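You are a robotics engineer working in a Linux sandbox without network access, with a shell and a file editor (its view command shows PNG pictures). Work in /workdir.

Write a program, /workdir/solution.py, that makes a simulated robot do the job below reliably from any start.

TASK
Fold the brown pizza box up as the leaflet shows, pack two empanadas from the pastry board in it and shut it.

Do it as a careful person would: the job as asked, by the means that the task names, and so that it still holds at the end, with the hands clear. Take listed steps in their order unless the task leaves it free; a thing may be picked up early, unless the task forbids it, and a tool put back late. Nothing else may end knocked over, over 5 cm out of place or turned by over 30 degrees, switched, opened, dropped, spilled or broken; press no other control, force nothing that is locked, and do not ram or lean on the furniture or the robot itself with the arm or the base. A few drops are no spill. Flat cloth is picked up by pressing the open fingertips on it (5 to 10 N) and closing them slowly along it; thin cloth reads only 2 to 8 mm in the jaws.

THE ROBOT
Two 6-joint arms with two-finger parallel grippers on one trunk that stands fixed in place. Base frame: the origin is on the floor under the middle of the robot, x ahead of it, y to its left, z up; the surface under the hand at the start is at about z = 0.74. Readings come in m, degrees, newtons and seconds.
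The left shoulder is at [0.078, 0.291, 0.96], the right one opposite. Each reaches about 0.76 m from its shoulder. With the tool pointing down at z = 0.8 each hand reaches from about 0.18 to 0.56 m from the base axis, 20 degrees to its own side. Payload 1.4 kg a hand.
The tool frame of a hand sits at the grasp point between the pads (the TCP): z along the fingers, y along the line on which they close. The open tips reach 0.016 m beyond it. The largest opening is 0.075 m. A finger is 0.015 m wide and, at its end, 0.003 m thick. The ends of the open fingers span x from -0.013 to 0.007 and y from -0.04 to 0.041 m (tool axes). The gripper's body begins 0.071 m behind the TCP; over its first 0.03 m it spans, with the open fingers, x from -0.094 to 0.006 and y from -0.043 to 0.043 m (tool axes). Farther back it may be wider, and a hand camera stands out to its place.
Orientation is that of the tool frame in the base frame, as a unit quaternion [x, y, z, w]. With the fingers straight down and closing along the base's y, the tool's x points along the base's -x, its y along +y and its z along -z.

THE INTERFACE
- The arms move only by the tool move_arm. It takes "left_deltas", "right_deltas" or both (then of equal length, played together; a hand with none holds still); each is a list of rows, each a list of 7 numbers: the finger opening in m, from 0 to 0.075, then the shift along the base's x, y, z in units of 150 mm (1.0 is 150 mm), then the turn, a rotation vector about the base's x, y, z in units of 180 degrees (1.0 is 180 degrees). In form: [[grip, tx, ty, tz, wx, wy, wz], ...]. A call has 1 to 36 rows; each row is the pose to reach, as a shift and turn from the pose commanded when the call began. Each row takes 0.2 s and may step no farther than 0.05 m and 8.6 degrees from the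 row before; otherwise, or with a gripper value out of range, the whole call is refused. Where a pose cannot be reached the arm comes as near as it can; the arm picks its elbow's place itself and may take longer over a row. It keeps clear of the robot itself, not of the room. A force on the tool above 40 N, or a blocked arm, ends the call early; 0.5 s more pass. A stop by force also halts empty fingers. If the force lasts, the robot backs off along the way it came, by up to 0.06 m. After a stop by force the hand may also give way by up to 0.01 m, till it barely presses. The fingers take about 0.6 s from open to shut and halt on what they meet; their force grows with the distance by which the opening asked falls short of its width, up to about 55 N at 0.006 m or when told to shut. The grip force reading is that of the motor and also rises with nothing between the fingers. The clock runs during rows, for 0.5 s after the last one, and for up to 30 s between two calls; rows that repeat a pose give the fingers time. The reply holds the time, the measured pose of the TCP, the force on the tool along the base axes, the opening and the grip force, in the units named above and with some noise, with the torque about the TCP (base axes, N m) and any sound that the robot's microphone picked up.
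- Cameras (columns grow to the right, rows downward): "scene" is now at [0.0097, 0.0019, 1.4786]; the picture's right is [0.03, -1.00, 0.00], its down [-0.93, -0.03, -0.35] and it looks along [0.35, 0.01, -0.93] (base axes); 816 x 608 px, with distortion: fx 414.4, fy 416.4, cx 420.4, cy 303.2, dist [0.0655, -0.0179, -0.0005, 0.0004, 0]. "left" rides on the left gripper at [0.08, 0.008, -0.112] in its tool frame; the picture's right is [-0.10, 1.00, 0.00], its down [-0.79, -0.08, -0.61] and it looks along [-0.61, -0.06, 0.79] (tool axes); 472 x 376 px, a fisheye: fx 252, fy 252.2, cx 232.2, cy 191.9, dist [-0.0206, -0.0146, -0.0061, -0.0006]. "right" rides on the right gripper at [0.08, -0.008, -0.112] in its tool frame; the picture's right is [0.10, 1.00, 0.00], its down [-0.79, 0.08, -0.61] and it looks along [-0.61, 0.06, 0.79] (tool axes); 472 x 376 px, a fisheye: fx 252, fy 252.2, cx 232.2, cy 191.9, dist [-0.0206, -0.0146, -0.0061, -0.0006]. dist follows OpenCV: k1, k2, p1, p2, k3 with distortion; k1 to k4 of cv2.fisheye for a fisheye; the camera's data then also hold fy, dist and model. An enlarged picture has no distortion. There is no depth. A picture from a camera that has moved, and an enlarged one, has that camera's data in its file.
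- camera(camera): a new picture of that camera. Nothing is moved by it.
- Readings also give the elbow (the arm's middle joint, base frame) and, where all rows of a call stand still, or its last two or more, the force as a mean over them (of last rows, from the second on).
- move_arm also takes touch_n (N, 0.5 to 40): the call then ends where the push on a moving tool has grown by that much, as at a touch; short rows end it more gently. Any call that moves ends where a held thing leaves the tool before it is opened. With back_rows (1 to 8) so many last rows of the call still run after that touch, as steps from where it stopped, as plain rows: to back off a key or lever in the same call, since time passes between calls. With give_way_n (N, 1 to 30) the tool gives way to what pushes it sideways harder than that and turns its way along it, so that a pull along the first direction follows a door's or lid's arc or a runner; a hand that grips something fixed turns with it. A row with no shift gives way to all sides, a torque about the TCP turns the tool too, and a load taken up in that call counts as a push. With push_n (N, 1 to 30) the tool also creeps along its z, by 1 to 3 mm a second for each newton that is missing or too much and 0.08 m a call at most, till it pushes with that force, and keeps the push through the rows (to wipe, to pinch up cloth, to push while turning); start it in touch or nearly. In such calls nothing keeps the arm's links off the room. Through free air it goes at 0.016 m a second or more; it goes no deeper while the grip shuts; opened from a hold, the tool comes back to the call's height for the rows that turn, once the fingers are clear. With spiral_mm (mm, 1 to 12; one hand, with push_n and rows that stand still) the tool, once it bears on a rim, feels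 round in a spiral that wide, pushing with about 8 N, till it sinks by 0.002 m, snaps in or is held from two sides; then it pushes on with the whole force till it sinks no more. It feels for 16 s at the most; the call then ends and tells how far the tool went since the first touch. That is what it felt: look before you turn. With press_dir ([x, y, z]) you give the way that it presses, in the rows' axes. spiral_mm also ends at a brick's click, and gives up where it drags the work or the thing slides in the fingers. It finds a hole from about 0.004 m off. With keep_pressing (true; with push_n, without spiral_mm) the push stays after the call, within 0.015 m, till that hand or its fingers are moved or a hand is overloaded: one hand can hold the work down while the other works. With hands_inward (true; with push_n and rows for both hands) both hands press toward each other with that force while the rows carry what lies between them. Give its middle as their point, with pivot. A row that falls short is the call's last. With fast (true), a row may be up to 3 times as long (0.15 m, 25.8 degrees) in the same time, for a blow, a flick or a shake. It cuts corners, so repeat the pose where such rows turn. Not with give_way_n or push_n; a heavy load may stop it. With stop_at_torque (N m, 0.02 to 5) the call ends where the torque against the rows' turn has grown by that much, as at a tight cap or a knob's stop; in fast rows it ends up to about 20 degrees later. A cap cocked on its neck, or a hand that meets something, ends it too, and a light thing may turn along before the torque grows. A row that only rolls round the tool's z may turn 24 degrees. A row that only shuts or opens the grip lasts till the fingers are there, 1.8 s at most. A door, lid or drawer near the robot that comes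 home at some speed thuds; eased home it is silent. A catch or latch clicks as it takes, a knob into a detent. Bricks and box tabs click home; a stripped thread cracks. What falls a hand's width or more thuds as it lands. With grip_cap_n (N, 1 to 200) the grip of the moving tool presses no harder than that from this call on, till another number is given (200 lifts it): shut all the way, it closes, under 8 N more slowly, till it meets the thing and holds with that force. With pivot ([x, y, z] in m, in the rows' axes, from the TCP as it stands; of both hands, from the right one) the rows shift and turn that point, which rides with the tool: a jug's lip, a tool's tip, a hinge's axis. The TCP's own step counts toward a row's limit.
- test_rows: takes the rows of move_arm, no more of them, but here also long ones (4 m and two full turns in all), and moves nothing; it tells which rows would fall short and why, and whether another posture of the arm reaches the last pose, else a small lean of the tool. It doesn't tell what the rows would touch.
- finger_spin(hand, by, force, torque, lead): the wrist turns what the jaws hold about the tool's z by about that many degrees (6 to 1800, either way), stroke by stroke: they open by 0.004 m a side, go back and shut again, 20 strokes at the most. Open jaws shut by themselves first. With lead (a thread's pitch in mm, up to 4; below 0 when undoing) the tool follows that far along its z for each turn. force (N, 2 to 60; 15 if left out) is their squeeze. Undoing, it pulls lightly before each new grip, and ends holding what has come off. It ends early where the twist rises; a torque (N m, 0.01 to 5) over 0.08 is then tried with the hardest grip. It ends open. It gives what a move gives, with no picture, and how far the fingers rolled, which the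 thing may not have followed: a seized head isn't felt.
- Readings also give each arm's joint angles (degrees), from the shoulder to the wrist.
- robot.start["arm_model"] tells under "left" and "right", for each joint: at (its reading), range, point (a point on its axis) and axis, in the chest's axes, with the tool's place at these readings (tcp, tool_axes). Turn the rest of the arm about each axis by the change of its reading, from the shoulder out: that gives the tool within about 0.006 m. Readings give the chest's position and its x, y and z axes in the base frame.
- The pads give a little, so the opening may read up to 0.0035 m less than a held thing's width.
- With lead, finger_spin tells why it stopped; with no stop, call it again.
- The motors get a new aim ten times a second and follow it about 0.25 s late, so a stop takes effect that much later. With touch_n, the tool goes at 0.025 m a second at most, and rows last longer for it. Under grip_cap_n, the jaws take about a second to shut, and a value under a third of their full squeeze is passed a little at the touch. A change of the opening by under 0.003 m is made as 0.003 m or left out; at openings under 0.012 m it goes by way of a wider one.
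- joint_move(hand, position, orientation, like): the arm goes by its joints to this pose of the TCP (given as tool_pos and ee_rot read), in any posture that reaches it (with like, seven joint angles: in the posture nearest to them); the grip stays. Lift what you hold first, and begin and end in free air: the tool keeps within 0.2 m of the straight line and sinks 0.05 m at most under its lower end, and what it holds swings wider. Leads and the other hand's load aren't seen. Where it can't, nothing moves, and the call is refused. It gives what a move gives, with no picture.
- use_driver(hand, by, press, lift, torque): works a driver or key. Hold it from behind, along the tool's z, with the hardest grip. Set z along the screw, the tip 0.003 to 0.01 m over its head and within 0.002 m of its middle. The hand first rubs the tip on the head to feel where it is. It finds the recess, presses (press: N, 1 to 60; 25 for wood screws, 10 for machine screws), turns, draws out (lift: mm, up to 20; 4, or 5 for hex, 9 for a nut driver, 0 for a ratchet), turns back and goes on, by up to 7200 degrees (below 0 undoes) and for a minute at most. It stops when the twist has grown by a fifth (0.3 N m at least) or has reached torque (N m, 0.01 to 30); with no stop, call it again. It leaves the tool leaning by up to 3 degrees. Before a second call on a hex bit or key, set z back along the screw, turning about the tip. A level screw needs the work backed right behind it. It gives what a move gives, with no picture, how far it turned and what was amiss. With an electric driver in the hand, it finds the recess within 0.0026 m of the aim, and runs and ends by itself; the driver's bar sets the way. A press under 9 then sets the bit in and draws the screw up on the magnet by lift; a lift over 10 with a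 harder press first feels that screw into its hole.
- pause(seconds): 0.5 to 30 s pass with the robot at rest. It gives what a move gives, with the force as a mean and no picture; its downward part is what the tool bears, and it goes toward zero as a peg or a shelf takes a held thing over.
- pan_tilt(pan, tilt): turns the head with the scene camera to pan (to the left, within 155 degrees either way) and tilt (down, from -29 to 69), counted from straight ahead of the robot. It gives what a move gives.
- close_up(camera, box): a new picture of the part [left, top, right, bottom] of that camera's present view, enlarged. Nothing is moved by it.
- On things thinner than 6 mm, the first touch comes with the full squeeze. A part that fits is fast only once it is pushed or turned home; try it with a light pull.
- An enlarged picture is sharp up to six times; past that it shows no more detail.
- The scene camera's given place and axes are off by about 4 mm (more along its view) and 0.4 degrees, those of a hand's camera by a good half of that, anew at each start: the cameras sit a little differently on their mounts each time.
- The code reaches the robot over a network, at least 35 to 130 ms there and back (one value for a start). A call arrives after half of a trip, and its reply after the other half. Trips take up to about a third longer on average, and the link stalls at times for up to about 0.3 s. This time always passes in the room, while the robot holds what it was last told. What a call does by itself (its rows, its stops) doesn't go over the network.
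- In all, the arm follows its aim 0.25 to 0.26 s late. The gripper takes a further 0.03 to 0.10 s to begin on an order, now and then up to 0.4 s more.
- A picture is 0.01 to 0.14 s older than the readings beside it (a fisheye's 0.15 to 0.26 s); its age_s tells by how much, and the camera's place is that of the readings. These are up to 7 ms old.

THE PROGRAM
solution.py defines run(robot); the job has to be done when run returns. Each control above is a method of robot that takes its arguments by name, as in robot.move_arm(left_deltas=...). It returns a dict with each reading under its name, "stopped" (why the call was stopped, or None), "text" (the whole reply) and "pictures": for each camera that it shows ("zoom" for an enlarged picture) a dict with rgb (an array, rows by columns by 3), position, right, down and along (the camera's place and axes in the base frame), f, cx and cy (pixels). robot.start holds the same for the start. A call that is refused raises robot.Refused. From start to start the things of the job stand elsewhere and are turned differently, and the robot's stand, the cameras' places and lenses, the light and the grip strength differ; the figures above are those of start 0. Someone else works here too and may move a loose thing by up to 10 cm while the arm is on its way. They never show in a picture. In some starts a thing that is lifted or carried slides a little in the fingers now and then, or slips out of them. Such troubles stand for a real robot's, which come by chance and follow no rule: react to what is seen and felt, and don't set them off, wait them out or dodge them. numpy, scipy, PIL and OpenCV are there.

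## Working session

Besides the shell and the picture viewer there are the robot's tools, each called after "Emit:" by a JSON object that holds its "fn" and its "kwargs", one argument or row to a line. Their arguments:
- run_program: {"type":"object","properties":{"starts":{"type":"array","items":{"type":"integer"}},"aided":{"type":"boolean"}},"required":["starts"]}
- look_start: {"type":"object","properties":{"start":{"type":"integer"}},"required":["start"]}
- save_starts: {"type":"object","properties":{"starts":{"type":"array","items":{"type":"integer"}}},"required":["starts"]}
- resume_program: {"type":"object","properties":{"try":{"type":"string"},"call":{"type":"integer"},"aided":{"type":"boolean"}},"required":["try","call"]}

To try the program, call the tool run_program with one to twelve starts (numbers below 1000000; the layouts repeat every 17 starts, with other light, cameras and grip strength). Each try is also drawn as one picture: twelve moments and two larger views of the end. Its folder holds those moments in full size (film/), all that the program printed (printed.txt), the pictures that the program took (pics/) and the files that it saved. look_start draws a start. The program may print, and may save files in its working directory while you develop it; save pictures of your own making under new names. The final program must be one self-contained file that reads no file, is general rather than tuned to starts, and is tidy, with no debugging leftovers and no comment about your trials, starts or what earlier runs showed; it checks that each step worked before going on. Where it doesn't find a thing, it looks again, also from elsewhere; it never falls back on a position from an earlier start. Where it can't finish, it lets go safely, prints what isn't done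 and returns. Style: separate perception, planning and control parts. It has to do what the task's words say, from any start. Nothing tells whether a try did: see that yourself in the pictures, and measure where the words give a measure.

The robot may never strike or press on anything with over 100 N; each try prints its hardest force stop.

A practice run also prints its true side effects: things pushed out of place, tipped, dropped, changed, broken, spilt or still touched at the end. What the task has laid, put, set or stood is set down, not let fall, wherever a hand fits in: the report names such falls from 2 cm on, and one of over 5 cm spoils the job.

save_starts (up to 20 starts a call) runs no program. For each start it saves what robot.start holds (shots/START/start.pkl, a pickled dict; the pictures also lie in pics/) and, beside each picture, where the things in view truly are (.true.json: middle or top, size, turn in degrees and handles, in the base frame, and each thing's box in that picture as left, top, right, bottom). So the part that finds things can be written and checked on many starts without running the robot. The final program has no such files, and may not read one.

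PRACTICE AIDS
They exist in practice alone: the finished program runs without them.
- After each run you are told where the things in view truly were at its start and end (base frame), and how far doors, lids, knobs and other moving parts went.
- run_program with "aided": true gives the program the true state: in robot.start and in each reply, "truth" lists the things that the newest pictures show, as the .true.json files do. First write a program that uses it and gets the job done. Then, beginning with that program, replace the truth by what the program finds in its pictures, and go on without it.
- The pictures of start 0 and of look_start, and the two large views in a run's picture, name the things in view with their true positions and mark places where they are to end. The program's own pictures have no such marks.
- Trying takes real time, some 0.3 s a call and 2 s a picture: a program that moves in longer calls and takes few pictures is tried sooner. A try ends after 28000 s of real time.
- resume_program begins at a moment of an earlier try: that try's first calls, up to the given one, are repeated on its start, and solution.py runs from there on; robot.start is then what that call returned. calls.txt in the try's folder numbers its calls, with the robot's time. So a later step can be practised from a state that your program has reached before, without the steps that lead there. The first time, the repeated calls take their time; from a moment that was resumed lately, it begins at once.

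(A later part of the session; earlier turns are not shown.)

```bash
cd /workdir; cat src/g_job.py
```

```text
# ---------------------------------------------------------------------------------------
# The job
# ---------------------------------------------------------------------------------------

class Step:
    """A part of the job: when it is done, which strokes may do it, and what they should leave.

    `teams` gives alternatives; each is a list of strokes for the working hand, and maybe one for the other.
    """

    tries, needed = 4, True
    result = {}         # the creases as the step should leave them
    watch = {}          # the creases to measure after each attempt, with their least and most angle
    stages = ({},)      # the states in which it calls for different strokes
    headroom = 80       # how high a hand has to rise to be clear of the box

    def __init__(self):
        self.upset = False      # the last attempt was broken off
        self.chosen = ()        # its strokes
        self.carried = []       # the kinds of stroke that were carried through since the last setback
        self.failed = []        # the stances of attempts that came to nothing

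    def weigh(self, strokes):
        for stroke in strokes:
            stroke.cost += self.failed.count(stroke.stance)
        return strokes

    def choose(self, job):
        return job.planner.choose([list(map(self.weigh, team)) for team in self.teams(job.box)])

    def perform(self, job, stroke, holder=None):
        if holder:
            job.bring(holder)
            holder.run(job.bot)
        job.bring(stroke)
        stroke.run(job.bot)
        self.review(job, stroke)

    def review(self, job, stroke):
        job.park(stroke.hand, box=job.box.folded(self.result))
        job.look(self.watch, self.result)

    def progress(self, box):
        return sum(box.angles[name] for name in self.watch)


def pinches(kind, box, panel, asides=(0,)):
    along_u = PANELS[panel].outward[0] == 0
    cameras = {"left": (180,) if along_u else (90, 270), "right": (180,) if along_u else (270, 90)}
    usual = "right" if panel == "inner wall" else "left"
    return [([kind(hand, box, camera, lean, cost + i / 4 + (hand != usual) / 2, panel=panel, aside=aside)
              for hand in HANDS for i, aside in enumerate(asides)
              for camera, lean, cost in level_stances(cameras[hand], (0, 10, -8, 20))],)]


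class RaiseSide(Step):
    tries = 10

    def __init__(self, side):
        super().__init__()
        self.what, self.sign, self.panel = f"raise the {side} side", SIDES[side], side + " side"
        ears = [f"{side} {end} ear" for end in ("front", "back")]
        self.result = {self.panel: 86, **dict.fromkeys(ears, -20)}
        self.watch = {self.panel: (0, 95), **dict.fromkeys(ears, (-50, 0))}
        self.stages = ({self.panel: 0}, {self.panel: 12})

    def done(self, job):
        return job.box.angles[self.panel] >= (84 if self.carried.count(Sweep) < 2 else 79)

    def teams(self, box):
        if box.angles[self.panel] < (20 if self.upset else 5) and self.carried.count(FirstLift) < 2:
            return pinches(FirstLift, box, self.panel, (0, 20, -20))
        teams = []
        for hand, way, cameras in (("left", 1, (90, 270, 135, 225, 180)), ("right", -1, (270, 90, 225, 135, 180))):
            sweeps = [Sweep(hand, box, camera, lean, cost + i / 2 + (way < 0) / 2, panel=self.panel, aside=way * aside)
                      for i, aside in enumerate((10, 40))
                      for camera, lean, cost in stances(cameras if self.sign > 0 else cameras[:2],
                                                        (0, 6 * self.sign), (0, 15 * way, 30 * way))]
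            spots = [(-u * self.sign, -way * v) for v in (15, 40) for u in (0, 20, 35)]
            teams.append((sweeps, holders(other(hand), box, spots, 22)))
        return teams


class FoldEar(Step):
    def __init__(self, side, end):
        super().__init__()
        self.what, self.side, self.end = f"fold the {side} {end} ear in", side, end
        self.ear = f"{side} {end} ear"
        self.result, self.watch = {self.ear: 87}, {self.ear: (-50, 100), side + " side": (55, 95)}

    def done(self, job):
        return job.box.angles[self.ear] >= 72

    def teams(self, box):
        way, teams = 1 if self.end == "back" else -1, []
        bearings = ((180 + 90 * way, 0), (180 + 70 * way, 0), (180 + 55 * way, 0), (180, 55), (180 - 20 * way, 50))
        for hand, outward in (("left", 1), ("right", -1)):
            folds = [EarFold(hand, box, camera, lean, cost + i / 4 + (outward != way), side=self.side, end=self.end,
                             swivel=swivel) for i, (bearing, swivel) in enumerate(bearings)
                     for camera, lean, cost in stances((bearing,), (0, -9, 6), np.array([0, 12, 22, -8]) * outward)]
            spots = [(0, -95 * way)] if outward == way else [(-u * SIDES[self.side], 100 * way) for u in (45, 62)]
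            teams.append((folds, holders(other(hand), box, spots, 20)))
        return teams


class StraightenSide(Step):
    tries, needed = 2, False

    def __init__(self, side):
        super().__init__()
        self.what, self.sign, self.panel = f"straighten the {side} side", SIDES[side], side + " side"
        self.result, self.watch, self.stages = {self.panel: 86}, {self.panel: (55, 95)}, ({self.panel: 72},)

    def done(self, job):
        return job.box.angles[self.panel] >= 82

    def teams(self, box):
        return [([Straighten(hand, box, *stance, panel=self.panel, aside=35 * way)
                  for stance in stances(cameras, (14 * self.sign, 5 * self.sign), (0, 15 * way, 30 * way))],
                 holders(other(hand), box, [(0, -95 * way)], 20))
                for hand, way, cameras in (("right", -1, (270, 125, 235, 180)), ("left", 1, (90, 235, 125, 180)))]


class CloseFront(Step):
    what, tries, headroom = "fold the front wall over and click its tabs in", 10, 110
    result = {"front wall": 89.5, "wall top": 87, "inner wall": 92.5, "near side": 89.5, "far side": 89.5,
              **{f"{side} {end} ear": 88 for side in SIDES for end in ("front", "back")}}
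    watch = {"front wall": (0, 95), "wall top": (0, 100), "inner wall": (0, 115)}
    stages = ({}, {"inner wall": 10})

    def done(self, job):
        return job.bot.clicks > 0 and job.box.angles["front wall"] > 80 and self.progress(job.box) > 245

    def choose(self, job):
        """How far a wall that stands up is curled shows only from behind it."""
        wall = job.box.angles["front wall"]
        if self.progress(job.box) > 40 and wall < 80:
            job.park()
            if job.peer("left", 90, (0, 20, 90), (0, 10)):
                job.box = job.glance("left", {**self.watch, "front wall": (max(wall - 8, 0), wall + 8)})
        return super().choose(job)

    def teams(self, box):
        if self.progress(box) < (15 if self.upset else 4.5) and self.carried.count(FirstLift) < 2:
            return pinches(FirstLift, box, "inner wall", (0, -15))
        rolls = [FrontWall("right", box, *stance) for stance in level_stances((180,), (12, 0, 25))]
        return [(rolls, holders("left", box, [(0, 50), (0, 35), (0, 95)], 22))]


class BendFlap(Step):
    """The flap is left springy: pressing on the front wall from inside, it is what keeps the lid shut."""

    tries = 9

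    def __init__(self, panel, enough):
        super().__init__()
        self.what, self.panel, self.enough = f"bend the lid's {panel} up", panel, enough
        self.result, self.watch = {panel: enough + 6}, {panel: (0, 100)}
        self.stages = ({panel: 0}, {panel: 25})

    def done(self, job):
        return job.box.angles[self.panel] >= self.enough

    def teams(self, box):
        kind = FirstLift if box.angles[self.panel] < 13 else Curl
        return pinches(kind, box, self.panel, (0, -15) if self.panel == "flap" else (10, 20))


class CreaseBackWall(Step):
    what, headroom = "crease the back wall", 190
    result, watch = {"back wall": 31}, {"back wall": (0, 70), "lid": (0, 50)}

    def done(self, job):
        return job.box.angles["back wall"] >= 20

    def teams(self, box):
        lifts = [RaiseLid("left", box, camera, lean, cost + (side == "far"), side=side) for side in SIDES
                 for camera, lean, cost in stances((90, 270), (0, -8), (0, 10))]
        holds = [Hold("right", box, *stance, spot=(0, -15), force=15)
                 for stance in stances((180,), (0, -15), (-35, -25, -42))]
        return [(lifts, holds)]


class Pack(Step):
    """The first empanada goes to the box's far half, and the second one beside it."""

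    what, tries = "pack two empanadas", 10
    GRASPS = tuple(itertools.product((24, 14, 32, 4), (0, -6, 6)))
    loose, inside = (), ()      # the empanadas that are still to be moved, and those in the box with their u

    def done(self, job):
        return sum(bool(np.all(np.abs(job.box.local([*e.middle, 0])[:2]) < (58, 30))) for e in job.empanadas) >= 2

    def teams(self, box, grasps=((24, 0), (32, 0))):
        def places(empanada):
            u = -32 if any(u > 0 for e, u in self.inside if e is not empanada) else 32
            return [Place("right", box, camera, grasp, i / 2 + abs(grasp[0] - 24) / 15 + abs(grasp[1]) / 5, spot=(u, 5))
                    for i, camera in enumerate((270, 90)) for grasp in grasps]

        fetches = [Fetch("right", box, camera, place.grasp, place.cost + 7 * i, empanada=e, place=place)
                   for i, e in enumerate(self.loose) for camera in (e.yaw + 180, e.yaw) for place in places(e)]
        return [(fetches or places(None),)]

    def choose(self, job):
        """An empanada that lies in the box but in the way of a second one is put right first."""
        box = job.box
        if len(job.empanadas) < 2:
            job.search_empanadas()
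        self.inside = [(e, box.local([*e.middle, 0])[0]) for e in job.empanadas if box.holds(e.middle)]
        settled = [e for e, u in self.inside if 18 < abs(u) < 58 and abs(box.local([*e.middle, 0])[1]) < 30
                   and abs(wrap(2 * (e.yaw - box.yaw - 90))) < 40]
        shoulder = job.bot.arms["right"].chain.base[:2]
        self.loose = sorted((e for e in job.empanadas if e not in settled),
                            key=lambda e: (not box.holds(e.middle), norm(e.middle - shoulder)))
        if not self.loose:
            raise Setback("no empanada is seen")
        return (job.planner.choose([list(map(self.weigh, team)) for team in self.teams(box, self.GRASPS)])
                or job.planner.choose([(self.weigh(self.rakes(job, self.loose[0], shoulder)),)]))

    @staticmethod
    def rakes(job, empanada, shoulder):
        toward, table = shoulder - empanada.middle, job.planner.surroundings
        ways = [way for way in (70, 50, 30) if norm(toward) > 430 + way
                and (way == 30 or table.on_board(empanada.middle + (way + 30) * toward / norm(toward)))]
        return [Rake("right", job.box, np.degrees(atan2(toward[1], toward[0])), (lean, 0), i + lean / 10,
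                     empanada=empanada, way=way) for i, way in enumerate(ways) for lean in (18, 26, 33, 39, 45)]

    def perform(self, job, fetch):
        job.travel("right", fetch.hover())
        fetch.aim_at(job.eyes.empanada_under("right", fetch.empanada))
        try:
            fetch.run(job.bot)
            if fetch.place:
                fetch.place.box = job.glance("right", loaded=True)
                fetch.place.run(job.bot)
        except Setback:
            if fetch.holds(job.bot):
                fetch.put_back(job.bot)
            raise
        job.park("right")
        job.look(whole=True)


class ShutLid(Step):
    what, tries, headroom = "shut the lid", 6, 210
    result, watch = {"back wall": 89, "lid": 91, "flap": 87}, {"back wall": (15, 93), "lid": (0, 95)}

    def done(self, job):
        return job.box.angles["back wall"] > 82 and job.box.swing > 176

    def teams(self, box):
        return [([LidPush("left", box, *stance) for stance in stances((180, 150, 210), (0, -12, 12), (32, 24, 40))],
                 [Tuck("right", box, *stance) for stance in stances((180,), (0, -12, -24), (-15, -21))])]

    def perform(self, job, push, tuck):
        job.bring(tuck)
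        tuck.run(job.bot)
        job.bring(push)
        push.run(job.bot, tuck)
        self.review(job, tuck)


def make_steps():
    return [RaiseSide("far"), RaiseSide("near"),
            *(FoldEar(side, end) for side in ("near", "far") for end in ("back", "front")),
            StraightenSide("far"), StraightenSide("near"), CloseFront(),
            BendFlap("far wing", 84), BendFlap("near wing", 84), BendFlap("flap", 44),
            CreaseBackWall(), Pack(), ShutLid()]


class Job:
    TABLE = 740.0
    GAZES = ((15, 62), (40, 55), (-20, 55), (10, 45))       # pan and tilt
    VIEWS = ((90, (-60, 90, 72), (0, 0)), (90, (110, 40, 72), (0, 10)), (130, (20, -60, 72), (0, 25)),
             (180, (-30, -90, 72), (-10, 0)), (170, (0, 20, 90), (-25, 0)), (180, (-20, 150, 120), (5, 20)),
             (245, (60, 110, 72), (0, 0)))                  # the left hand's bearing, place and lean

    def __init__(self, robot):
        self.bot = Bot(robot)
        self.eyes, self.planner = Eyes(self.bot), Planner(self.bot.arms)
        self.box, self.empanadas = Box((400, 100, self.TABLE), 0), []
        self.sightings = {hand: ([], []) for hand in HANDS}
        self.steps = make_steps()

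    def prepare(self):
        self.persist("find the box", self.survey)
        self.persist("move the box within reach", self.relocate)
        for hand in HANDS:
            self.persist("calibrate an arm", lambda: self.calibrate(hand))

    def work(self):
        while self.steps:
            self.achieve(self.steps[0])
            self.steps.pop(0)

    def persist(self, what, action, tries=4):
        for _ in range(tries):
            try:
                return action()
            except Setback as setback:
                note("SETBACK", what, setback)
                self.recover(Step())
        raise GiveUp(f"could not {what}")

    def achieve(self, step):
        for _ in range(step.tries):
            if step.done(self):
                break
            note_step(self, step)
            before = step.progress(self.box)
            try:
                step.perform(self, *self.strokes_for(step))
                step.upset, step.carried = False, [*step.carried, type(step.chosen[0])]
            except Setback as setback:
                note("SETBACK", step.what, setback)
                step.upset, step.carried = True, []
                self.recover(step)
            if step.upset or (step.watch and step.progress(self.box) < before + 3):
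                step.failed += [stroke.stance for stroke in step.chosen]
        if step.needed and not step.done(self):
            raise GiveUp(f"could not {step.what}")
        self.box = self.box.folded({name: angle for name, angle in step.result.items() if name not in step.watch})

    def strokes_for(self, step):
        for _ in range(3):
            step.chosen = step.choose(self) or ()
            if step.chosen:
                note("strokes", step.chosen)
                self.park(other(step.chosen[-1].hand), only=True)
                return step.chosen
            self.park()
            self.look(whole=True)
            self.relocate()
        raise Setback("the hands cannot reach")

    # Seeing

    def survey(self):
        self.park()
        for pan, tilt in self.GAZES:
            self.bot.call("pan_tilt", pan=pan, tilt=tilt)
            box = self.eyes.find_blank(self.TABLE)
            if box:
                self.box = box
                return self.look(whole=True)
        raise Setback("the blank is not seen")

    def look(self, watch=None, guess=None, whole=False):
        self.box = self.eyes.box_from_above(self.box, watch or {}, guess or {})
        note_look(self, "look", self.box, watch)
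        if whole:
            self.empanadas, self.planner.surroundings = self.eyes.table(self.box)

    def glance(self, hand, watch=None, loaded=False):
        box = self.eyes.box_from_hand(hand, self.box, watch, loaded)
        note_look(self, "glance " + hand, box, watch)
        return box

    def peer(self, hand, bearing, place, lean):
        """Holds the hand's camera about so over the box, if it can; for the right hand all is mirrored."""
        way, (u, v, z), swings = 1 if hand == "left" else -1, place, np.array([0, -15, 15])
        cameras = [180 + way * (bearing + more - 180) for more in (0, 20, -20)]
        views = [Peer(hand, self.box, camera, leans, cost + i / 2, place=(u + more, way * v, z))
                 for i, more in enumerate((0, -50, 50))
                 for camera, leans, cost in stances(cameras, lean[0] + swings, way * (lean[1] - swings))]
        chosen = self.planner.choose([(views,)], spare=1)
        if chosen:
            self.travel(hand, chosen[0].hover())
            self.bot.settle(hand, 1)
        return bool(chosen)

    def search_empanadas(self):
        """Looks over the table with each hand's camera for what the head's camera does not show."""
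        for hand, y in (("right", -200), ("right", -20), ("left", 150)):
            if len(self.empanadas) < 2:
                self.park(other(hand), only=True)
                self.travel(hand, Aim(np.array([400, y, 1010.0]), DOWN))
                self.empanadas += [e for e in self.eyes.empanadas(self.eyes.hand(hand), self.box, self.planner.surroundings)
                                   if all(norm(e.middle - known.middle) > 40 for known in self.empanadas)]

    def calibrate(self, hand):
        """Finds where the hand really is from its camera's views of the flat blank, and from a touch."""
        arm, (sightings, touches) = self.bot.arms[hand], self.sightings[hand]
        way = 1 if hand == "left" else -1
        fresh = [sighting for view in self.VIEWS if self.peer(hand, *view) for sighting in self.eyes.sight_hand(hand, self.box)]
        self.park(hand)
        before = self.box
        self.look()
        if norm(self.box.place - before.place) > 3:
            raise Setback("the blank has moved")
        sightings += fresh
        if len(sightings) < 4 or not arm.calibrate(sightings, touches):
            raise Setback("too few views of the blank agree")
        for spots in ([(-60, 60 * way), (0, 60 * way)], [(90, 0), (50, 20 * way)]):
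            chosen = self.planner.choose([(holders(hand, self.box, spots, 6),)])
            if chosen:
                self.bring(chosen[0])
                chosen[0].run(self.bot)
                touches.append((arm.joints - arm.offsets, self.TABLE + CARD - 0.3))
                arm.calibrate(sightings, touches)
                self.lift(hand, Step.headroom)
        self.park(hand)

    # Moving

    def travel(self, hand, aim, box=None):
        self.bot.play({hand: self.planner.route(hand, aim, box or self.box)}, NO_CAP)

    def bring(self, stroke):
        """Takes the hand to the stroke's start, and sets the stroke by what the hand's camera sees there."""
        self.travel(stroke.hand, stroke.hover())
        self.bot.pin_down(stroke.hand)
        stroke.box = self.glance(stroke.hand)

    def lift(self, hand, height):
        """Lets go, takes the load off the hand and raises it straight up, as far as it can go of that way."""
        arm = self.bot.arms[hand]
        aim, up = arm.aim, arm.headroom(self.TABLE + height - arm.shape.hand[:, 2].min())
        opening = np.clip(arm.opening + 10, 36, WIDEST) if aim.opening == SHUT else aim.opening
        if up > 12 or aim.wrench.any() or aim.opening == SHUT:
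            outward = Y if hand == "left" else -Y
            for aside in (0 * Y, 30 * outward, 30 * X, 70 * outward, 50 * (outward - X)):
                with suppress(NoWay):
                    self.bot.move({hand: [Aim(aim.tcp + aside / 5, aim.axes, opening, rows=3),
                                          Aim(aim.tcp + aside + up * Z, aim.axes, opening)]}, speed=120)
                    return
            raise NoWay(f"the {hand} hand cannot rise")

    def park(self, first="left", only=False, height=Step.headroom, box=None):
        for hand in (first,) if only else (first, other(first)):
            place = np.array(self.planner.PARK[hand], float)
            if norm(self.bot.arms[hand].aim.tcp - place) > 40:
                self.lift(hand, height)
                self.travel(hand, Aim(place, DOWN), box)
            self.bot.pin_down(hand)

    def relocate(self):
        needs, angles = [], {}
        for step in self.steps:
            needs += [(step.teams, {**angles, **stage}) for stage in (step.stages if needs else ({}, *step.stages[1:]))]
            angles = {**angles, **step.result}
        strokes = self.planner.relocation(self.box, needs)
        if not strokes:
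            raise Setback("no place for the box")
        start, goal = self.box, strokes[0].way[-1]
        if start.way_to(goal) < 6:
            return
        if len(strokes) == 1:
            self.bring(strokes[0])
        else:
            for drag in strokes:
                self.travel(drag.hand, drag.hover())
            self.look()
            if start.way_to(self.box) > 20:
                raise Setback("the box has moved")
        strokes[0].run(self.bot, *strokes[1:])
        self.box = goal
        self.park()
        self.look(whole=True)

    def recover(self, step):
        """Gets the hands clear after a setback, and looks what has become of things."""
        for first, height in zip(HANDS * 2, [step.headroom] * 2 + [Step.headroom] * 2):
            try:
                self.park(first, height=height)
                return self.look(step.watch, step.result, whole=True) if self.eyes.table_edges else None
            except Setback as setback:
                note("SETBACK in recovery", setback)
        raise GiveUp("could not get the hands clear and see the box again")

    def let_go(self):
        for hand in HANDS:
            with suppress(Setback):
                self.lift(hand, Step.headroom)


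def run(robot):
    job = Job(robot)
    try:
        job.prepare()
        job.work()
    except GiveUp as reason:
        job.let_go()
        print(f"Gave up: {reason}. Not done: {'; '.join(step.what for step in job.steps)}.")
```

```bash
cd /workdir; cat src/f_planning.py; cat dev/dry2.py
```

```text
# ---------------------------------------------------------------------------------------
# Planning: how to hold the hands, how to get them there, and where the box has to lie
# ---------------------------------------------------------------------------------------

def stances(cameras, leans_u, leans_v):
    """All (camera, lean, cost); the first value of each list is the best one."""
    return [(camera, (u, v), abs(camera - cameras[0]) / 60 + np.hypot(u - leans_u[0], v - leans_v[0]) / 20)
            for camera in cameras for u in leans_u for v in leans_v if np.hypot(u, v) <= 46]


def level_stances(cameras, leans):
    """Stances that keep both fingertips at one height: they lean toward the camera's side, or away."""
    return [(camera, lean * np.array(cos_sin(camera)), 0.3 * i + abs(lean - leans[0]) / 15)
            for i, camera in enumerate(cameras) for lean in leans]


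def holders(hand, box, spots, force):
    sign = 1 if hand == "left" else -1
    cameras = (135, 90, 180, 240) if hand == "left" else (230, 120, 180, 270, 320)
    return [Hold(hand, box, camera, lean, cost + 0.3 * i, spot=spot, force=force) for i, spot in enumerate(spots)
            for camera, lean, cost in stances(cameras, (0, -20, 15), (10 * sign, 25 * sign))]


class Planner:
    """`spare` is 1 when planning ahead, for a box that may yet end up a little off, and else 0."""

    IDEAL = np.array([385, 90, 8])
    PLACES = np.array(list(itertools.product(range(250, 500, 15), range(-30, 241, 30), range(-25, 56, 10))))
    PARK = {"left": (260, 450, 980), "right": (260, -450, 980)}

    def __init__(self, arms):
        self.arms, self.surroundings = arms, None

    def shapes(self, stroke, spare):
        """The arm at each of the stroke's keys, as it will be and as it is commanded; None if one won't do."""
        arm, keys = self.arms[stroke.hand], stroke.keys()
        aims, postures = [stroke.hover(), *keys] if type(stroke).hover is not Stroke.hover else keys, []
        for aim in aims:
            q = arm.chain.joints(aim.tcp, aim.axes)
            postures.append(q)
            if not (arm.allows(q, 4 + 2 * spare) and arm.allows(arm.pushing(q, aim.wrench), 2 + 2 * spare)):
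                return None
        shapes = []
        for aim, q in zip(aims, postures):
            shape, asked = both = arm.shapes(q, aim.opening, aim.wrench)
            if (min(shape.trunk_gap + 8, asked.trunk_gap) < 8 * spare
                    or not self.surroundings.clear_of(shape.hand, 8 + 6 * spare, stroke.at_food)
                    or not self.surroundings.on_table(shape.hand, 5 * spare)
                    or (aim.box or stroke.box).distance(shape.above_tips, stroke.touches) < stroke.clearance):
                return None
            shapes.append(both)
        return shapes[-len(keys):]

    def choose(self, teams, spare=0):
        """The cheapest strokes, one for each role of a team, that reach and keep clear of everything."""
        shapes = lru_cache(None)(lambda stroke: self.shapes(stroke, spare))
        teams = [team for team in teams if all(any(map(shapes, role)) for role in team)]
        choices = sorted((strokes for team in teams for strokes in itertools.product(*team)),
                         key=lambda strokes: sum(stroke.cost for stroke in strokes))
        best, widest = None, 10 + 4 * spare
        for strokes in itertools.islice((strokes for strokes in choices if all(map(shapes, strokes))), 400):
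            if len(strokes) == 1:
                return strokes
            first, second = map(shapes, strokes)
            gap = np.inf
            for a, b in reversed(list(itertools.zip_longest(first, second, fillvalue=second[-1]))):
                gap = min(gap, *(p.gap(q) for p, q in zip(a, b)))
                if gap < widest:
                    break
            if gap >= 18:
                return strokes
            if gap > widest:
                best, widest = strokes, gap
        return best

    def route(self, hand, aim, box):
        """Goals that take a hand, which is already clear of the box, to an aim."""
        arm, still = self.arms[hand], self.arms[other(hand)]
        still = still.shapes(*still.goal)
        start, end = arm.goal[0], arm.chain.joints(aim.tcp, aim.axes)
        if not arm.allows(end, 1.5):
            raise NoWay(f"the {hand} hand cannot reach")

        def moved(q, up=0, swing=0, back=0):
            linkage = arm.chain.linkage(q + swing * np.radians(25 if hand == "left" else -25) * np.eye(6)[0])
            return np.clip(arm.chain.joints(linkage.tcp + up * Z - back * X, linkage.axes),
                           *(arm.chain.limits + [0.1, -0.1]).T + arm.offsets)

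        def room(q):
            shape, asked = arm.shapes(q, max(aim.opening, arm.opening))
            return np.array([min(shape.gap(still[0]), asked.gap(still[1])) - 20, box.distance(shape.hand) - 15,
                             min(shape.trunk_gap + 8, asked.trunk_gap),
                             shape.hand[:, 2].min() - box.origin[2] - 55,
                             -9 * sum(not self.surroundings.clear_of(shape.hand, margin)
                                      for margin in (8, 4) if self.surroundings)])

        middle, needed, best = (start + end) / 2, np.minimum(np.minimum(room(start), room(end)), 0), (-np.inf, None)
        for vias in ([], [moved(middle, 70)], [moved(end, 60)], [moved(start, 80), moved(end, 80)], [moved(end, 0, 1)],
                     [moved(start, 0, 1), moved(end, 0, 1)], [moved(start, 80, 1), moved(end, 80, 1)],
                     [moved(start, 30, back=70)], [moved(end, 30, back=70)],
                     [moved(start, 80, back=90), moved(end, 80)], [moved(start, 80), moved(end, 80, back=90)],
                     [moved(start, 150), moved(end, 150)], [moved(start, 150, 1), moved(end, 150)]):
            path = []
            for a, b in zip([start, *vias], [*vias, end]):
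                length = norm(arm.chain.linkage(b).tcp - arm.chain.linkage(a).tcp)
                rows = 1 + int(max(length / 36, np.abs(b - a).max() / 0.11))
                path += [a + t * (b - a) for t in (easing(rows) if b is end else np.arange(1, rows + 1) / rows)]
            best = max(best, (min((room(q) - needed).min() for q in path), path), key=lambda pair: pair[0])
            if best[0] > -3:
                break
        note("route", hand, round(best[0]), len(best[1])) if best[0] <= -3 else None
        if best[0] < -10:
            raise NoWay(f"no free way for the {hand} hand")
        return [(q, aim.opening, NO_WRENCH) for q in best[1]]

    def lies_free(self, box, margin, overhang=0):
        """Whether the box's floor is on the known table, and all of the box clear of other things."""
        corners = box.corners()
        rim = np.vstack([np.linspace(c, np.roll(c, 1, 0), 8).reshape(-1, 3) for c in corners.values()])
        return (self.surroundings.on_table(corners["floor"], margin - overhang)
                and self.surroundings.clear_of(rim, margin))

    def way(self, box, goal):
        """The strokes that move the box to the goal."""
        (x, y, yaw), (goal_x, goal_y, goal_yaw) = box.place, goal.place
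        for via in ([], [box.placed(goal_x, goal_y, yaw)], [box.placed(x, y, goal_yaw)], [box.placed(x, goal_y, yaw)]):
            way = [box, *via, goal]
            if all(self.lies_free(box.placed(*a.place + t * (b.place - a.place)), 0, overhang=25)
                   for a, b in zip(way, way[1:]) for t in (0.25, 0.5, 0.75, 1)):
                strokes = self.choose(self.movers(box, way[1:]))
                if strokes:
                    return strokes
        return None

    def movers(self, box, way):
        """A wall that stands is a handle; else two hands press on panels that lie flat."""
        tows = []
        if box.angles["inner wall"] > 80:
            tows += [Tow("right", box, *stance, way=way, spot=(0, FrontWall.MIDDLE), touches=FrontWall.touches)
                     for stance in level_stances((180,), (10, 0, 22, 32))]
        for side, sign in SIDES.items():
            sag = 90 - box.angles[side + " side"]
            if sag < 22:
                tows += [Tow(hand, box, camera, lean + (sign * sag, 0), cost + 1, way=way,
                             spot=(sign * (HALF_U + 0.4 * sag), 0), touches=(side + " side",))
                         for hand, cameras in zip(HANDS, ((90, 270), (270, 90)))
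                         for camera, lean, cost in level_stances(cameras, (0, 12, 25, -10))]
        teams = [(tows,)]
        for i, spots in enumerate([(98, -98), (160, -30), (35, -98), (200, 20)]):
            if (spots[0] < HALF_V or box.angles["back wall"] < 6) and (spots[1] > -HALF_V or box.angles["front wall"] < 6):
                teams.append([[Drag(hand, box, camera, lean, cost + 3 + i / 3, way=way, spot=(0, v), partner=(0, partner),
                                    shoulder=self.arms[hand].chain.base)
                               for camera, lean, cost in stances(180 - sign * np.array([90, 45, 0]), (0, 15),
                                                                 sign * np.array([15, 30]))]
                              for hand, sign, v, partner in zip(HANDS, (1, -1), spots, spots[::-1])])
        return teams

    def relocation(self, box, needs):
        """The strokes that bring the box to where the longest run of the coming needs can be met.

        A need is a function that gives the teams for a box, and the creases' angles at that time.
        """
        weights = np.array([1, 0.7, 2.5])
        costs = (np.linalg.norm((self.PLACES - self.IDEAL) * weights, axis=1)
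                 + 0.4 * np.linalg.norm((self.PLACES - box.place) * weights, axis=1))
        for spare in (1, 0):
            best, most, patience = None, 0, 120
            for place in self.PLACES[np.argsort(costs)]:
                goal = box.placed(*place)

                def met(index):
                    teams, angles = needs[index]
                    state = goal.folded(angles)
                    return self.lies_free(state, 8 + 6 * spare) and self.choose(teams(state), spare)

                if not self.lies_free(goal, 8):
                    continue
                strokes = all(map(met, range(most, -1, -1))) and self.way(box, goal)
                if strokes:
                    best, most = strokes, next((i for i in range(most + 1, len(needs)) if not met(i)), len(needs))
                patience -= bool(best)
                if most == len(needs) or not patience:
                    break
            if best:
                note("relocation", best, best[0].way[-1].place, "spare", spare, "serves", most, "of", len(needs))
                return best
        return None
"""dry run: python3 dev/dry2.py START... ; perfect arms, predicted box"""
import re,sys,os,pickle,json,time,numpy as np
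sys.path.insert(0,'/workdir/dev'); import build
def one(st):
    os.makedirs(f'/tmp/dry/{st}',exist_ok=True); os.chdir(f'/tmp/dry/{st}'); open('log.txt','w')
    G={'__name__':'__main__'}; exec(compile(build.dev(dict(views=False)),'solution.py','exec'),G); g=type('g',(),G)
    start=pickle.load(open(f'/workdir/shots/{st}/start.pkl','rb')); T=json.load(open(f'/workdir/shots/{st}/pics/000_scene.true.json'))['things']
    tb=[t for t in T if t['name']=='brown pizza box'][0]
    W=dict(box=g.Box((1000*tb['centre'][0],1000*tb['centre'][1],740),tb['yaw']),stroke=None,t=0,pics=0,gap=(99,0))
    W['emp']=[g.Empanada(1000*np.array(t['centre'][:2]),t['yaw']%180,754) for t in T if t['name']=='empanada']
    class Refused(Exception): pass
    class Fake:
        def __init__(s): s.start=start; s.Refused=Refused
        def __getattr__(s,name):
            def f(**k):
                bot=sys._getframe(1).f_locals['self']; r=dict(text='',stopped=None)
                if name=='move_arm': W['t']+=0.6+0.2*len(k.get('left_deltas') or k['right_deltas'])
                r['clock']=W['t']
                for n,a in bot.arms.items():
                    l=a.motor_chain.linkage(a.goal[0]-a.offsets-a.give(a.goal[0],a.goal[2])); r[n+'_contact_force']=a.goal[2][:3]; r[n+'_tool_pos']=l.tcp/1000; r[n+'_ee_rot']=g.Rotation.from_matrix(l.axes).as_quat()
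                    kind=type(W['stroke']).__name__
                    r[n+'_opening']=(a.goal[1] if a.goal[1]>=0 else {'FirstLift':63,'Fetch':44,'Place':44}.get(kind,9))/1000
                    if kind=='Curl' and a.goal[1]==50: r[n+'_opening']=(W['stroke'].inset+W['stroke'].underside(0,W['stroke'].angle+6,W['stroke'].length)[0])/1000
                if type(W['stroke']).__name__=='FrontWall' and bot.arms['right'].goal[1]<0 and bot.arms['right'].goal[2][2]<-15: r['text']='heard: click, click'
                return r
            return f
    play=g.Bot.play
    def play2(self,paths,cap=None):
        N=max(map(len,paths.values()))
        for i in range(0,N,2):
            sh=[a.shapes(*x)[1] for n,a in self.arms.items() for x in [paths[n][min(i,len(paths[n])-1)] if n in paths else a.goal]]
            gap=sh[0].gap(sh[1]); sg=min(s.trunk_gap for s in sh)
            if gap<8 or sg<-5: G['note']('CLOSE',round(gap),round(min(sg,99)),W['stroke']); break
        return play(self,paths,cap)
    g.Bot.play=play2
    E=g.Eyes
    import glob,cv2
    whole=None
    for p in sorted(glob.glob('/workdir/runs/07[1-9]*/views/00*.pkl')):
        if int(p.split('/')[3].split('start')[1])%17==st:
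            d=G['_load'](p)
            if d['tag']=='whole':
                whole=d['view']; whole.rgb=cv2.imdecode(whole.rgb,1); bits,shape=whole.hidden; whole.hidden=np.unpackbits(bits)[:shape[0]*shape[1]].reshape(shape); W['box']=d['box']; break
    def scene(self,*a):
        if whole: return whole
        v=g.View(start['pictures']['scene']); arms=[g.Arm(h,start) for h in g.HANDS]
        v.hide([E.SHELF]+[s for a in arms for s in a.shape.solids()],3); return v
    def cp(b): return g.Box(b.origin,b.yaw,b.angles)
    def pic(x): W['pics']+=1; return x
    def fb(self,table): self.table_edges=g.find_table_edges(scene(self),W['box']); return pic(cp(W['box']))
    E.find_blank=fb
    E.box_from_above=lambda self,*a,**k: pic(cp(W['box']))
    E.box_from_hand=lambda self,*a,**k: pic(cp(W['box']))
    E.sight_hand=lambda self,h,box: pic([(self.bot.arms[h].joints-self.bot.arms[h].offsets,self.bot.arms[h].pose.tcp+0.01,self.bot.arms[h].pose.axes)])
    box0=W['box']; emp0=list(W['emp'])
    def table(self,box,*a):
        if 'sur' not in W: W['sur']=g.Surroundings(scene(self),box0,emp0,*self.table_edges)
        return pic((list(W['emp']),W['sur']))
    E.table=table; E.empanada_under=lambda self,h,e,*a: pic(e)
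    def after(cls,fn):
        run=cls.run
        def r(self,bot,*a): W['stroke']=self; out=run(self,bot,*a); fn(self); return out
        cls.run=r
    def fold(d): W['box']=W['box'].folded(d)
    after(g.FirstLift,lambda s: fold({s.panel:18 if 'wall' not in s.panel and 'side' not in s.panel else 10}))
    after(g.Curl,lambda s: fold({s.panel:90 if s.panel!='flap' and s.angle>22 else s.angle*1.3+5}))
    after(g.Sweep,lambda s: fold({s.panel:86,**{e:-20 for e in s.touches[1:]}}))
    after(g.EarFold,lambda s: fold({s.ear:87,s.side:76}))
    after(g.Straighten,lambda s: fold({s.panel:86}))
    after(g.FrontWall,lambda s: fold(g.CloseFront.result))
    after(g.RaiseLid,lambda s: fold({'back wall':31}))
    def moved(s): W['box']=W['box'].placed(*s.way[-1].place)
    after(g.Drag,moved); after(g.Tow,moved)
    after(g.Fetch,lambda s: W.update(emp=[e for e in W['emp'] if e is not s.empanada]))
    after(g.Place,lambda s: W['emp'].append(g.Empanada(s.box.point((*s.spot,0))[:2],s.box.yaw+90,743)))
    after(g.LidPush,lambda s: fold(g.ShutLid.result))
    t0=time.time(); G['run'](Fake()); log=open('log.txt').read().split('\n')
    print('start',st,'whole' if whole else 'startpic',f"calls {G['_S']['n']} pics {W['pics']} robot {W['t']:.0f}s cpu {time.time()-t0:.0f}s")
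    for l in log:
        if any(k in l for k in ('SETBACK','relocation','CLOSE','cpu','route','Error','GAVE')): print('   ',re.sub(r'\((Drag|Tow).*\) \[',r'\1 [',l)[:130])
for st in sys.argv[1:]: one(int(st))
```

```bash
cd /workdir; sed -n 1,330p src/e_strokes.py
```

```text
# ---------------------------------------------------------------------------------------
# Control: the strokes of one hand
# ---------------------------------------------------------------------------------------

def leaning(lean):
    """The rotation that leans an upright thing's top toward (u, v) by so many degrees."""
    return from_rotvec(np.radians([-lean[1], lean[0], 0]))


class Stroke:
    """What one hand does, held with its camera at a bearing from u and its top leaning toward (u, v).

    `keys` are the poses by which the planner judges it; the hand is brought to `hover` before `run`.
    """

    touches = ()        # the panels that the fingers may meet above their tips
    at_food = False
    clearance = 0.8     # from the other panels

    def __init__(self, hand, box, camera, lean, cost, **details):
        self.hand, self.box, self.camera, self.lean, self.cost = hand, box, camera, np.array(lean, float), cost
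        self.__dict__.update(details)

    @property
    def stance(self):
        return type(self), self.hand, round(self.camera / 20), *np.round(self.lean / 8)

    def hover(self):
        return self.keys()[0]

    def axes(self, tilt=(0, 0)):
        return self.box.axes @ leaning(tilt) @ leaning(self.lean) @ turn(Z, self.camera - 180) @ DOWN

    def tip(self, axes, opening, finger):
        """From the TCP to the end of the finger that lies toward `finger` (u, v), or to between the two."""
        side = 0 if finger is None else np.sign(self.box.axes[:, :2] @ finger @ axes[:, 1])
        return axes @ (TIP + side * opening / 2 * Y)

    def at(self, place, opening=0.0, finger=None, force=(0, 0, 0), rows=0, tilt=(0, 0), grip=None, folds=None,
           torque=(0, 0, 0)):
        """The aim that has that fingertip at a place on the box and pushing with `force`."""
        axes = self.axes(tilt)
        tip, force = self.tip(axes, opening, finger), self.box.axes @ force
        return Aim(self.box.point(place) - tip, axes, opening if grip is None else grip,
                   np.r_[force, cross(tip, force) + self.box.axes @ torque], rows, folds and self.box.folded(folds))

    def bearable(self, bot, wanted):
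        """As much of that downward press as the hand, which already presses a little, can keep up."""
        arm = bot.arms[self.hand]
        return np.clip(LASTING_FORCE - arm.force - arm.aim.wrench[2], wanted - 6, wanted)

    def where(self, bot, finger=None):
        arm = bot.arms[self.hand]
        pose = arm.pose
        return self.box.local(pose.tcp + self.tip(pose.axes, arm.opening, finger))

    def go(self, bot, *aims, **options):
        kept = bot.move({self.hand: aims}, **options)
        note_move(bot, self)
        return kept

    def rise(self, bot, by, **options):
        arm = bot.arms[self.hand]
        self.go(bot, Aim(arm.aim.tcp + arm.headroom(by) * Z, arm.aim.axes, arm.aim.opening), **options)


class Peer(Stroke):
    """Holds the hand's camera over a place."""

    def keys(self):
        return [self.at(self.place, WIDEST)]


class Hold(Stroke):
    """Presses the box down at a spot with the shut fingers."""

    clearance = 4

    def hover(self):
        return self.at((*self.spot, 80))

    def keys(self):
        return [self.at((*self.spot, CARD), force=(0, 0, -self.force), rows=3)]

    def run(self, bot):
        self.go(bot, self.at((*self.spot, 11)), self.at((*self.spot, CARD), rows=2), *self.keys())


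class Drag(Stroke):
    """One of the two hands that slide the box through the places of `way` under their shut fingers."""

    PRESS, SLIDING = 13, 0.45
    level = CARD        # the card's height as this hand feels it

    def on(self, box, up=0, pull=None, rows=0):
        """The hand leans toward its shoulder as far as it must to reach."""
        reach = box.local(self.shoulder)[:2] - self.spot
        toward = reach / norm(reach)
        lean = self.lean + toward * max(0, (norm(reach) - 470) / 4.3 - self.lean @ toward)
        force = (0, 0, 0) if pull is None else pull @ box.axes - self.PRESS * Z
        aim = Stroke(self.hand, box, self.camera, lean, 0).at((*self.spot, self.level + up), force=force, rows=rows)
        return replace(aim, box=box)

    def pull(self, box, goal):
        """This hand's share of what overcomes the friction under the two pressed panels."""
        spots = np.array([(*self.spot, 0), (*self.partner, 0)])
        feet = np.vstack([spots + 85 * X, spots - 85 * X])
        ways = goal.point(feet) - box.point(feet)
        frictions = self.PRESS * self.SLIDING / 2 * ways / np.maximum(np.linalg.norm(ways, axis=1), 1)[:, None]
        torque = np.cross(box.point(feet) - box.point(spots.mean(0)), frictions).sum(0)
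        apart = box.axes @ (spots[0] - spots[1])
        return frictions.sum(0) / 2 + cross(torque, apart) / norm(apart) ** 2

    def keys(self):
        way = [self.box, *self.way]
        return [self.on(self.box, 72), *(self.on(box, pull=self.pull(*leg)) for leg in zip(way, way[1:]) for box in leg),
                self.on(way[-1], 72)]

    def toward(self, box, goal):
        steps = [box.placed(*place) for place in np.linspace(box.place, goal.place, 2 + int(box.way_to(goal) / 14))]
        aims = [self.on(b, pull=self.pull(a, b), rows=1) for a, b in zip(steps, steps[1:])]
        return [self.on(box, pull=self.pull(*steps[:2]), rows=2), *aims]

    def felt_box(self, bot, partner):
        (a, b), (felt_a, felt_b) = (self.spot, partner.spot), (self.where(bot)[:2], partner.where(bot)[:2])
        turned = np.angle(complex(*(felt_a - felt_b)) / complex(*(a - b)), deg=True)
        origin = (felt_a + felt_b) / 2 - turn(Z, turned)[:2, :2] @ (a + b) / 2
        return self.box.placed(*self.box.point((*origin, 0))[:2], self.box.yaw + turned)

    def run(self, bot, partner):
        both, box, at_rest = (self, partner), self.box, np.zeros(3)
        bot.move({drag.hand: [drag.on(box, 20), drag.on(box, rows=3), drag.on(box, pull=at_rest, rows=3)]
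                  for drag in both})
        for drag in both:
            drag.spot, drag.level = drag.where(bot)[:2], drag.where(bot)[2]
        for goal in self.way:
            lag = np.zeros(3)
            for _ in range(3):
                if box.way_to(goal) > 5:
                    beyond = goal.placed(*goal.place + 0.85 * lag)
                    bot.move({drag.hand: drag.toward(box, beyond) for drag in both})
                    box, self.level, partner.level = self.felt_box(bot, partner), self.where(bot)[2], partner.where(bot)[2]
                    note("   drag", beyond.place, box.place, round(self.level), round(partner.level), _place())
                    lag = np.clip(beyond.place - box.place, (-20, -20, -8), (20, 20, 8))
        bot.move({drag.hand: [drag.on(box, pull=at_rest, rows=3), drag.on(box, 1, rows=3), drag.on(box, 72)]
                  for drag in both})


class Tow(Stroke):
    """Takes the box by the wall that stands at `spot` through the places of `way`."""

    def on_wall(self, box, z, opening, rows=0):
        aim = Stroke(self.hand, box, self.camera, self.lean, 0).at((*self.spot, z), opening, rows=rows)
        return replace(aim, box=box)

    def keys(self):
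        return [self.on_wall(self.box, 85, 30), *(self.on_wall(box, 24, 30) for box in (self.box, *self.way)),
                self.on_wall(self.way[-1], 85, 30)]

    def run(self, bot):
        self.go(bot, self.on_wall(self.box, 24, 30))
        self.go(bot, self.on_wall(self.box, 24, SHUT, 8), cap=12)
        self.go(bot, *(self.on_wall(box, 24, SHUT) for box in self.way), speed=80, spin=15)
        self.go(bot, self.on_wall(self.way[-1], 24, 30, 4), self.on_wall(self.way[-1], 85, 30), cap=NO_CAP)


class FlapStroke(Stroke):
    """A stroke across the crease of `panel`, `aside` from its middle; x counts outward from the crease."""

    def __init__(self, *stance, panel, aside):
        super().__init__(*stance)
        self.panel, self.touches = panel, (panel, "wall top") if panel == "inner wall" else (panel,)
        self.outward, self.length = PANELS[panel].outward[:2], PANELS[panel].length
        self.crease = PANELS[panel].hinge[:2] + aside * np.abs(self.outward[::-1])
        self.slid = 0.0     # how much farther out the crease is felt than it was seen

    @property
    def angle(self):
        return max(self.box.angles[self.panel], 0)

    def across(self, x, z, force=(0, 0), **details):
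        return self.at((*self.crease + self.outward * (x + self.slid), z),
                       force=(*self.outward * force[0], force[1]), **details)

    def felt(self, bot, finger=None):
        place = self.where(bot, finger)
        return (place[:2] - self.crease) @ self.outward - self.slid, place[2]


class Pinch(FlapStroke):
    """One finger presses the card `inset` behind the crease; the other one closes on the flap's edge."""

    def pressing(self, inset, z, roll, opening, rows=0, force=0, grip=None, share=0):
        """`share` is the part of the force that the outer finger bears."""
        return self.across(-inset, z, (0, -force), opening=opening, finger=-self.outward, rows=rows, grip=grip,
                           tilt=-roll * self.outward, torque=share * opening * cross(Z, (*self.outward, 0)))

    def underside(self, inset, angle, radius):
        """A point of the flap as seen from the pressing fingertip."""
        c, s = cos_sin(angle)
        return np.array([inset + radius * c + CARD / 2 * s, radius * s - CARD / 2 * (c + 1)])

    def roll_for(self, inset, angle, overlap=0):
        """The roll at which the closing finger reaches `overlap` past the flap's edge."""
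        x, z = self.underside(inset, angle, self.length)
        return np.degrees(atan2(z, x) - asin(min(1, overlap / np.hypot(x, z))))

    def opening_for(self, inset, angle, roll):
        c, s = cos_sin(roll)
        x, z = self.underside(inset, angle, np.linspace(0, self.length, 90))
        return max((x * c + z * s)[np.r_[(z * c > x * s)[:-1], True]])

    def take_bearings(self, bot, angle):
        """With the edge between the fingers: the true inset."""
        inset = bot.arms[self.hand].opening + 0.7 - self.underside(0, angle, self.length)[0]
        self.slid += inset + self.felt(bot, -self.outward)[0]
        return inset


class FirstLift(Pinch):
    """Takes a flat flap by its edge and rolls the hand, so that the flap stays a little off the table."""

    PRESS, SPAN = 27, 64

    def keys(self):
        inset = 69 - self.length
        return [self.pressing(inset, 70, 0, WIDEST), self.pressing(inset - 11, CARD, -3, WIDEST, force=self.PRESS),
                self.pressing(inset - 11, CARD, 26, WIDEST, force=self.PRESS)]

    def run(self, bot):
        inset, span = 69 - self.length, self.SPAN
        self.go(bot, self.pressing(inset, 10 + self.length * cos_sin(self.angle)[1], -2.5, WIDEST))
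        bot.settle(self.hand, 2)
        # Pressing lightly, the inner finger draws the card up to the outer one, which stands on the table.
        self.go(bot, self.pressing(inset, CARD, -2.5, WIDEST, 2), self.pressing(inset, CARD, -2.5, WIDEST, 3, 12, share=5),
                self.pressing(inset - WIDEST + span, CARD, -2.7, span, 3, 12, share=5))
        inset, press = self.take_bearings(bot, self.angle), self.bearable(bot, self.PRESS)
        self.go(bot, self.pressing(inset, CARD, -2.7, span, 4, press, share=5),
                self.pressing(inset, CARD, -2.7, span, 5, press, SHUT, 5), self.pressing(inset, CARD, -1, span, 2, press, SHUT),
                cap=8)
        if bot.arms[self.hand].opening < self.length + 5:
            raise Setback("the fingers missed the edge")
        inset, aims = self.take_bearings(bot, self.angle), []
        top = max(angle for angle in range(20, 51) if self.roll_for(inset, angle) <= 26)
        for angle in np.linspace(3, top, 6):
            roll = self.roll_for(inset, angle)
            aims.append(self.pressing(inset, CARD, roll, self.opening_for(inset, angle, roll), 1, press - roll / 9, SHUT))
        self.go(bot, *aims, cap=0.85 * press)
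        self.go(bot, self.pressing(inset, CARD, roll, WIDEST, 3, 16),
                self.pressing(inset, CARD, 0.6 * roll, WIDEST, 2, 10), self.pressing(inset, 9, 0.3 * roll, WIDEST, 2),
                self.pressing(inset, 70, 0, WIDEST), cap=NO_CAP)


class Curl(Pinch):
    """Bends a lifted flap further; a wing is then laid right over, so that it stays square."""

    PRESS = 26

    @property
    def inset(self):
        return min(42, 68 - self.underside(0, self.angle, self.length)[0])

    def keys(self):
        return [self.pressing(self.inset, 70, 0, WIDEST),
                *(self.pressing(self.inset, CARD, roll, WIDEST, force=self.PRESS) for roll in (-2, 25))]

    def run(self, bot):
        inset, edge = self.inset, self.underside(0, self.angle, self.length)[1]
        self.go(bot, self.pressing(inset, edge + 14, -2, WIDEST))
        bot.settle(self.hand)
        self.go(bot, *(self.pressing(inset, z, -2, WIDEST, rows, force)
                       for z, rows, force in ((8, 4, 0), (1, 2, 0), (1, 2, 2), (CARD, 2, 12))))
        press = self.bearable(bot, self.PRESS)
        self.go(bot, self.pressing(inset, CARD, -2, WIDEST, 2, press))
        if self.angle < 60:
            self.go(bot, self.pressing(inset, CARD, -2, WIDEST, 1, press, 50),
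                    self.pressing(inset, CARD, 0, 69, 7, press, 50), cap=5)
            inset = self.take_bearings(bot, self.angle + 6)
            top, aims = max(angle for angle in range(10, 97) if self.roll_for(inset, angle, edge + 1) < 25), []
            for angle in np.linspace(self.angle + 6, top, 7)[1:]:
                roll = self.roll_for(inset, angle, edge + 1)
                opening = self.opening_for(inset, angle, roll)
                aims.append(self.pressing(inset, CARD, roll, opening, 2, press, opening - 4))
            self.go(bot, *aims, cap=7)
            if top < 82 or self.panel == "flap":
                self.go(bot, self.pressing(inset, CARD, roll, 72, 3, press),
                        self.pressing(inset, CARD, 10, WIDEST, 2, press / 2), self.pressing(inset, 12, 0, WIDEST, 2),
                        self.pressing(inset, 75, 0, WIDEST), cap=NO_CAP)
                return
        else:
            self.go(bot, self.pressing(inset, CARD, 22, 62, 5, press))
        self.lay_over(bot, inset, press)

    def lay_over(self, bot, inset, press):
        aims = []
        for angle in (110, 125, 140, 155, 176):
            x, z = self.underside(inset, angle, 21)
            roll = min(22, np.degrees(atan2(z, x)))
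            opening = self.opening_for(inset, angle, roll)
            aims.append(self.pressing(inset, CARD, roll, opening, 3, press))
        self.go(bot, *aims, cap=10)
        aims = []
        for angle in (160, 135, 120, 105, 90, 72):      # let back gently, or it springs too far
            x, z = self.underside(0, angle, 25 if aims else 21)
            aims.append(self.across(x, z + CARD, opening=34 if aims else opening, finger=self.outward, rows=3,
                                    tilt=-5 * self.outward))
        self.go(bot, *aims)
        self.rise(bot, 55, cap=NO_CAP)


class Sweep(FlapStroke):
    """The shut fingers catch a lifted side, raise it and press it well over, so that it stays upright."""

    FLEX = 0.1      # the hand reads lower than it is by so many mm for each newton

    def __init__(self, *stance, **details):
        super().__init__(*stance, **details)
        self.touches += tuple(name for name in PANELS if PANELS[name].parent == self.panel)
        self.radius, self.peak = 0.72 * self.length, 153 if self.angle > 70 else 149

    @staticmethod
    def push(angle, inward, onward):
        c, s = cos_sin(angle)
        return -inward * c - onward * s, -inward * s + onward * c

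    def at_edge(self, angle, under, force, rows):
        c, s = cos_sin(angle)
        return self.across(self.length * c + 4, self.length * s - under, force, rows=rows)
```

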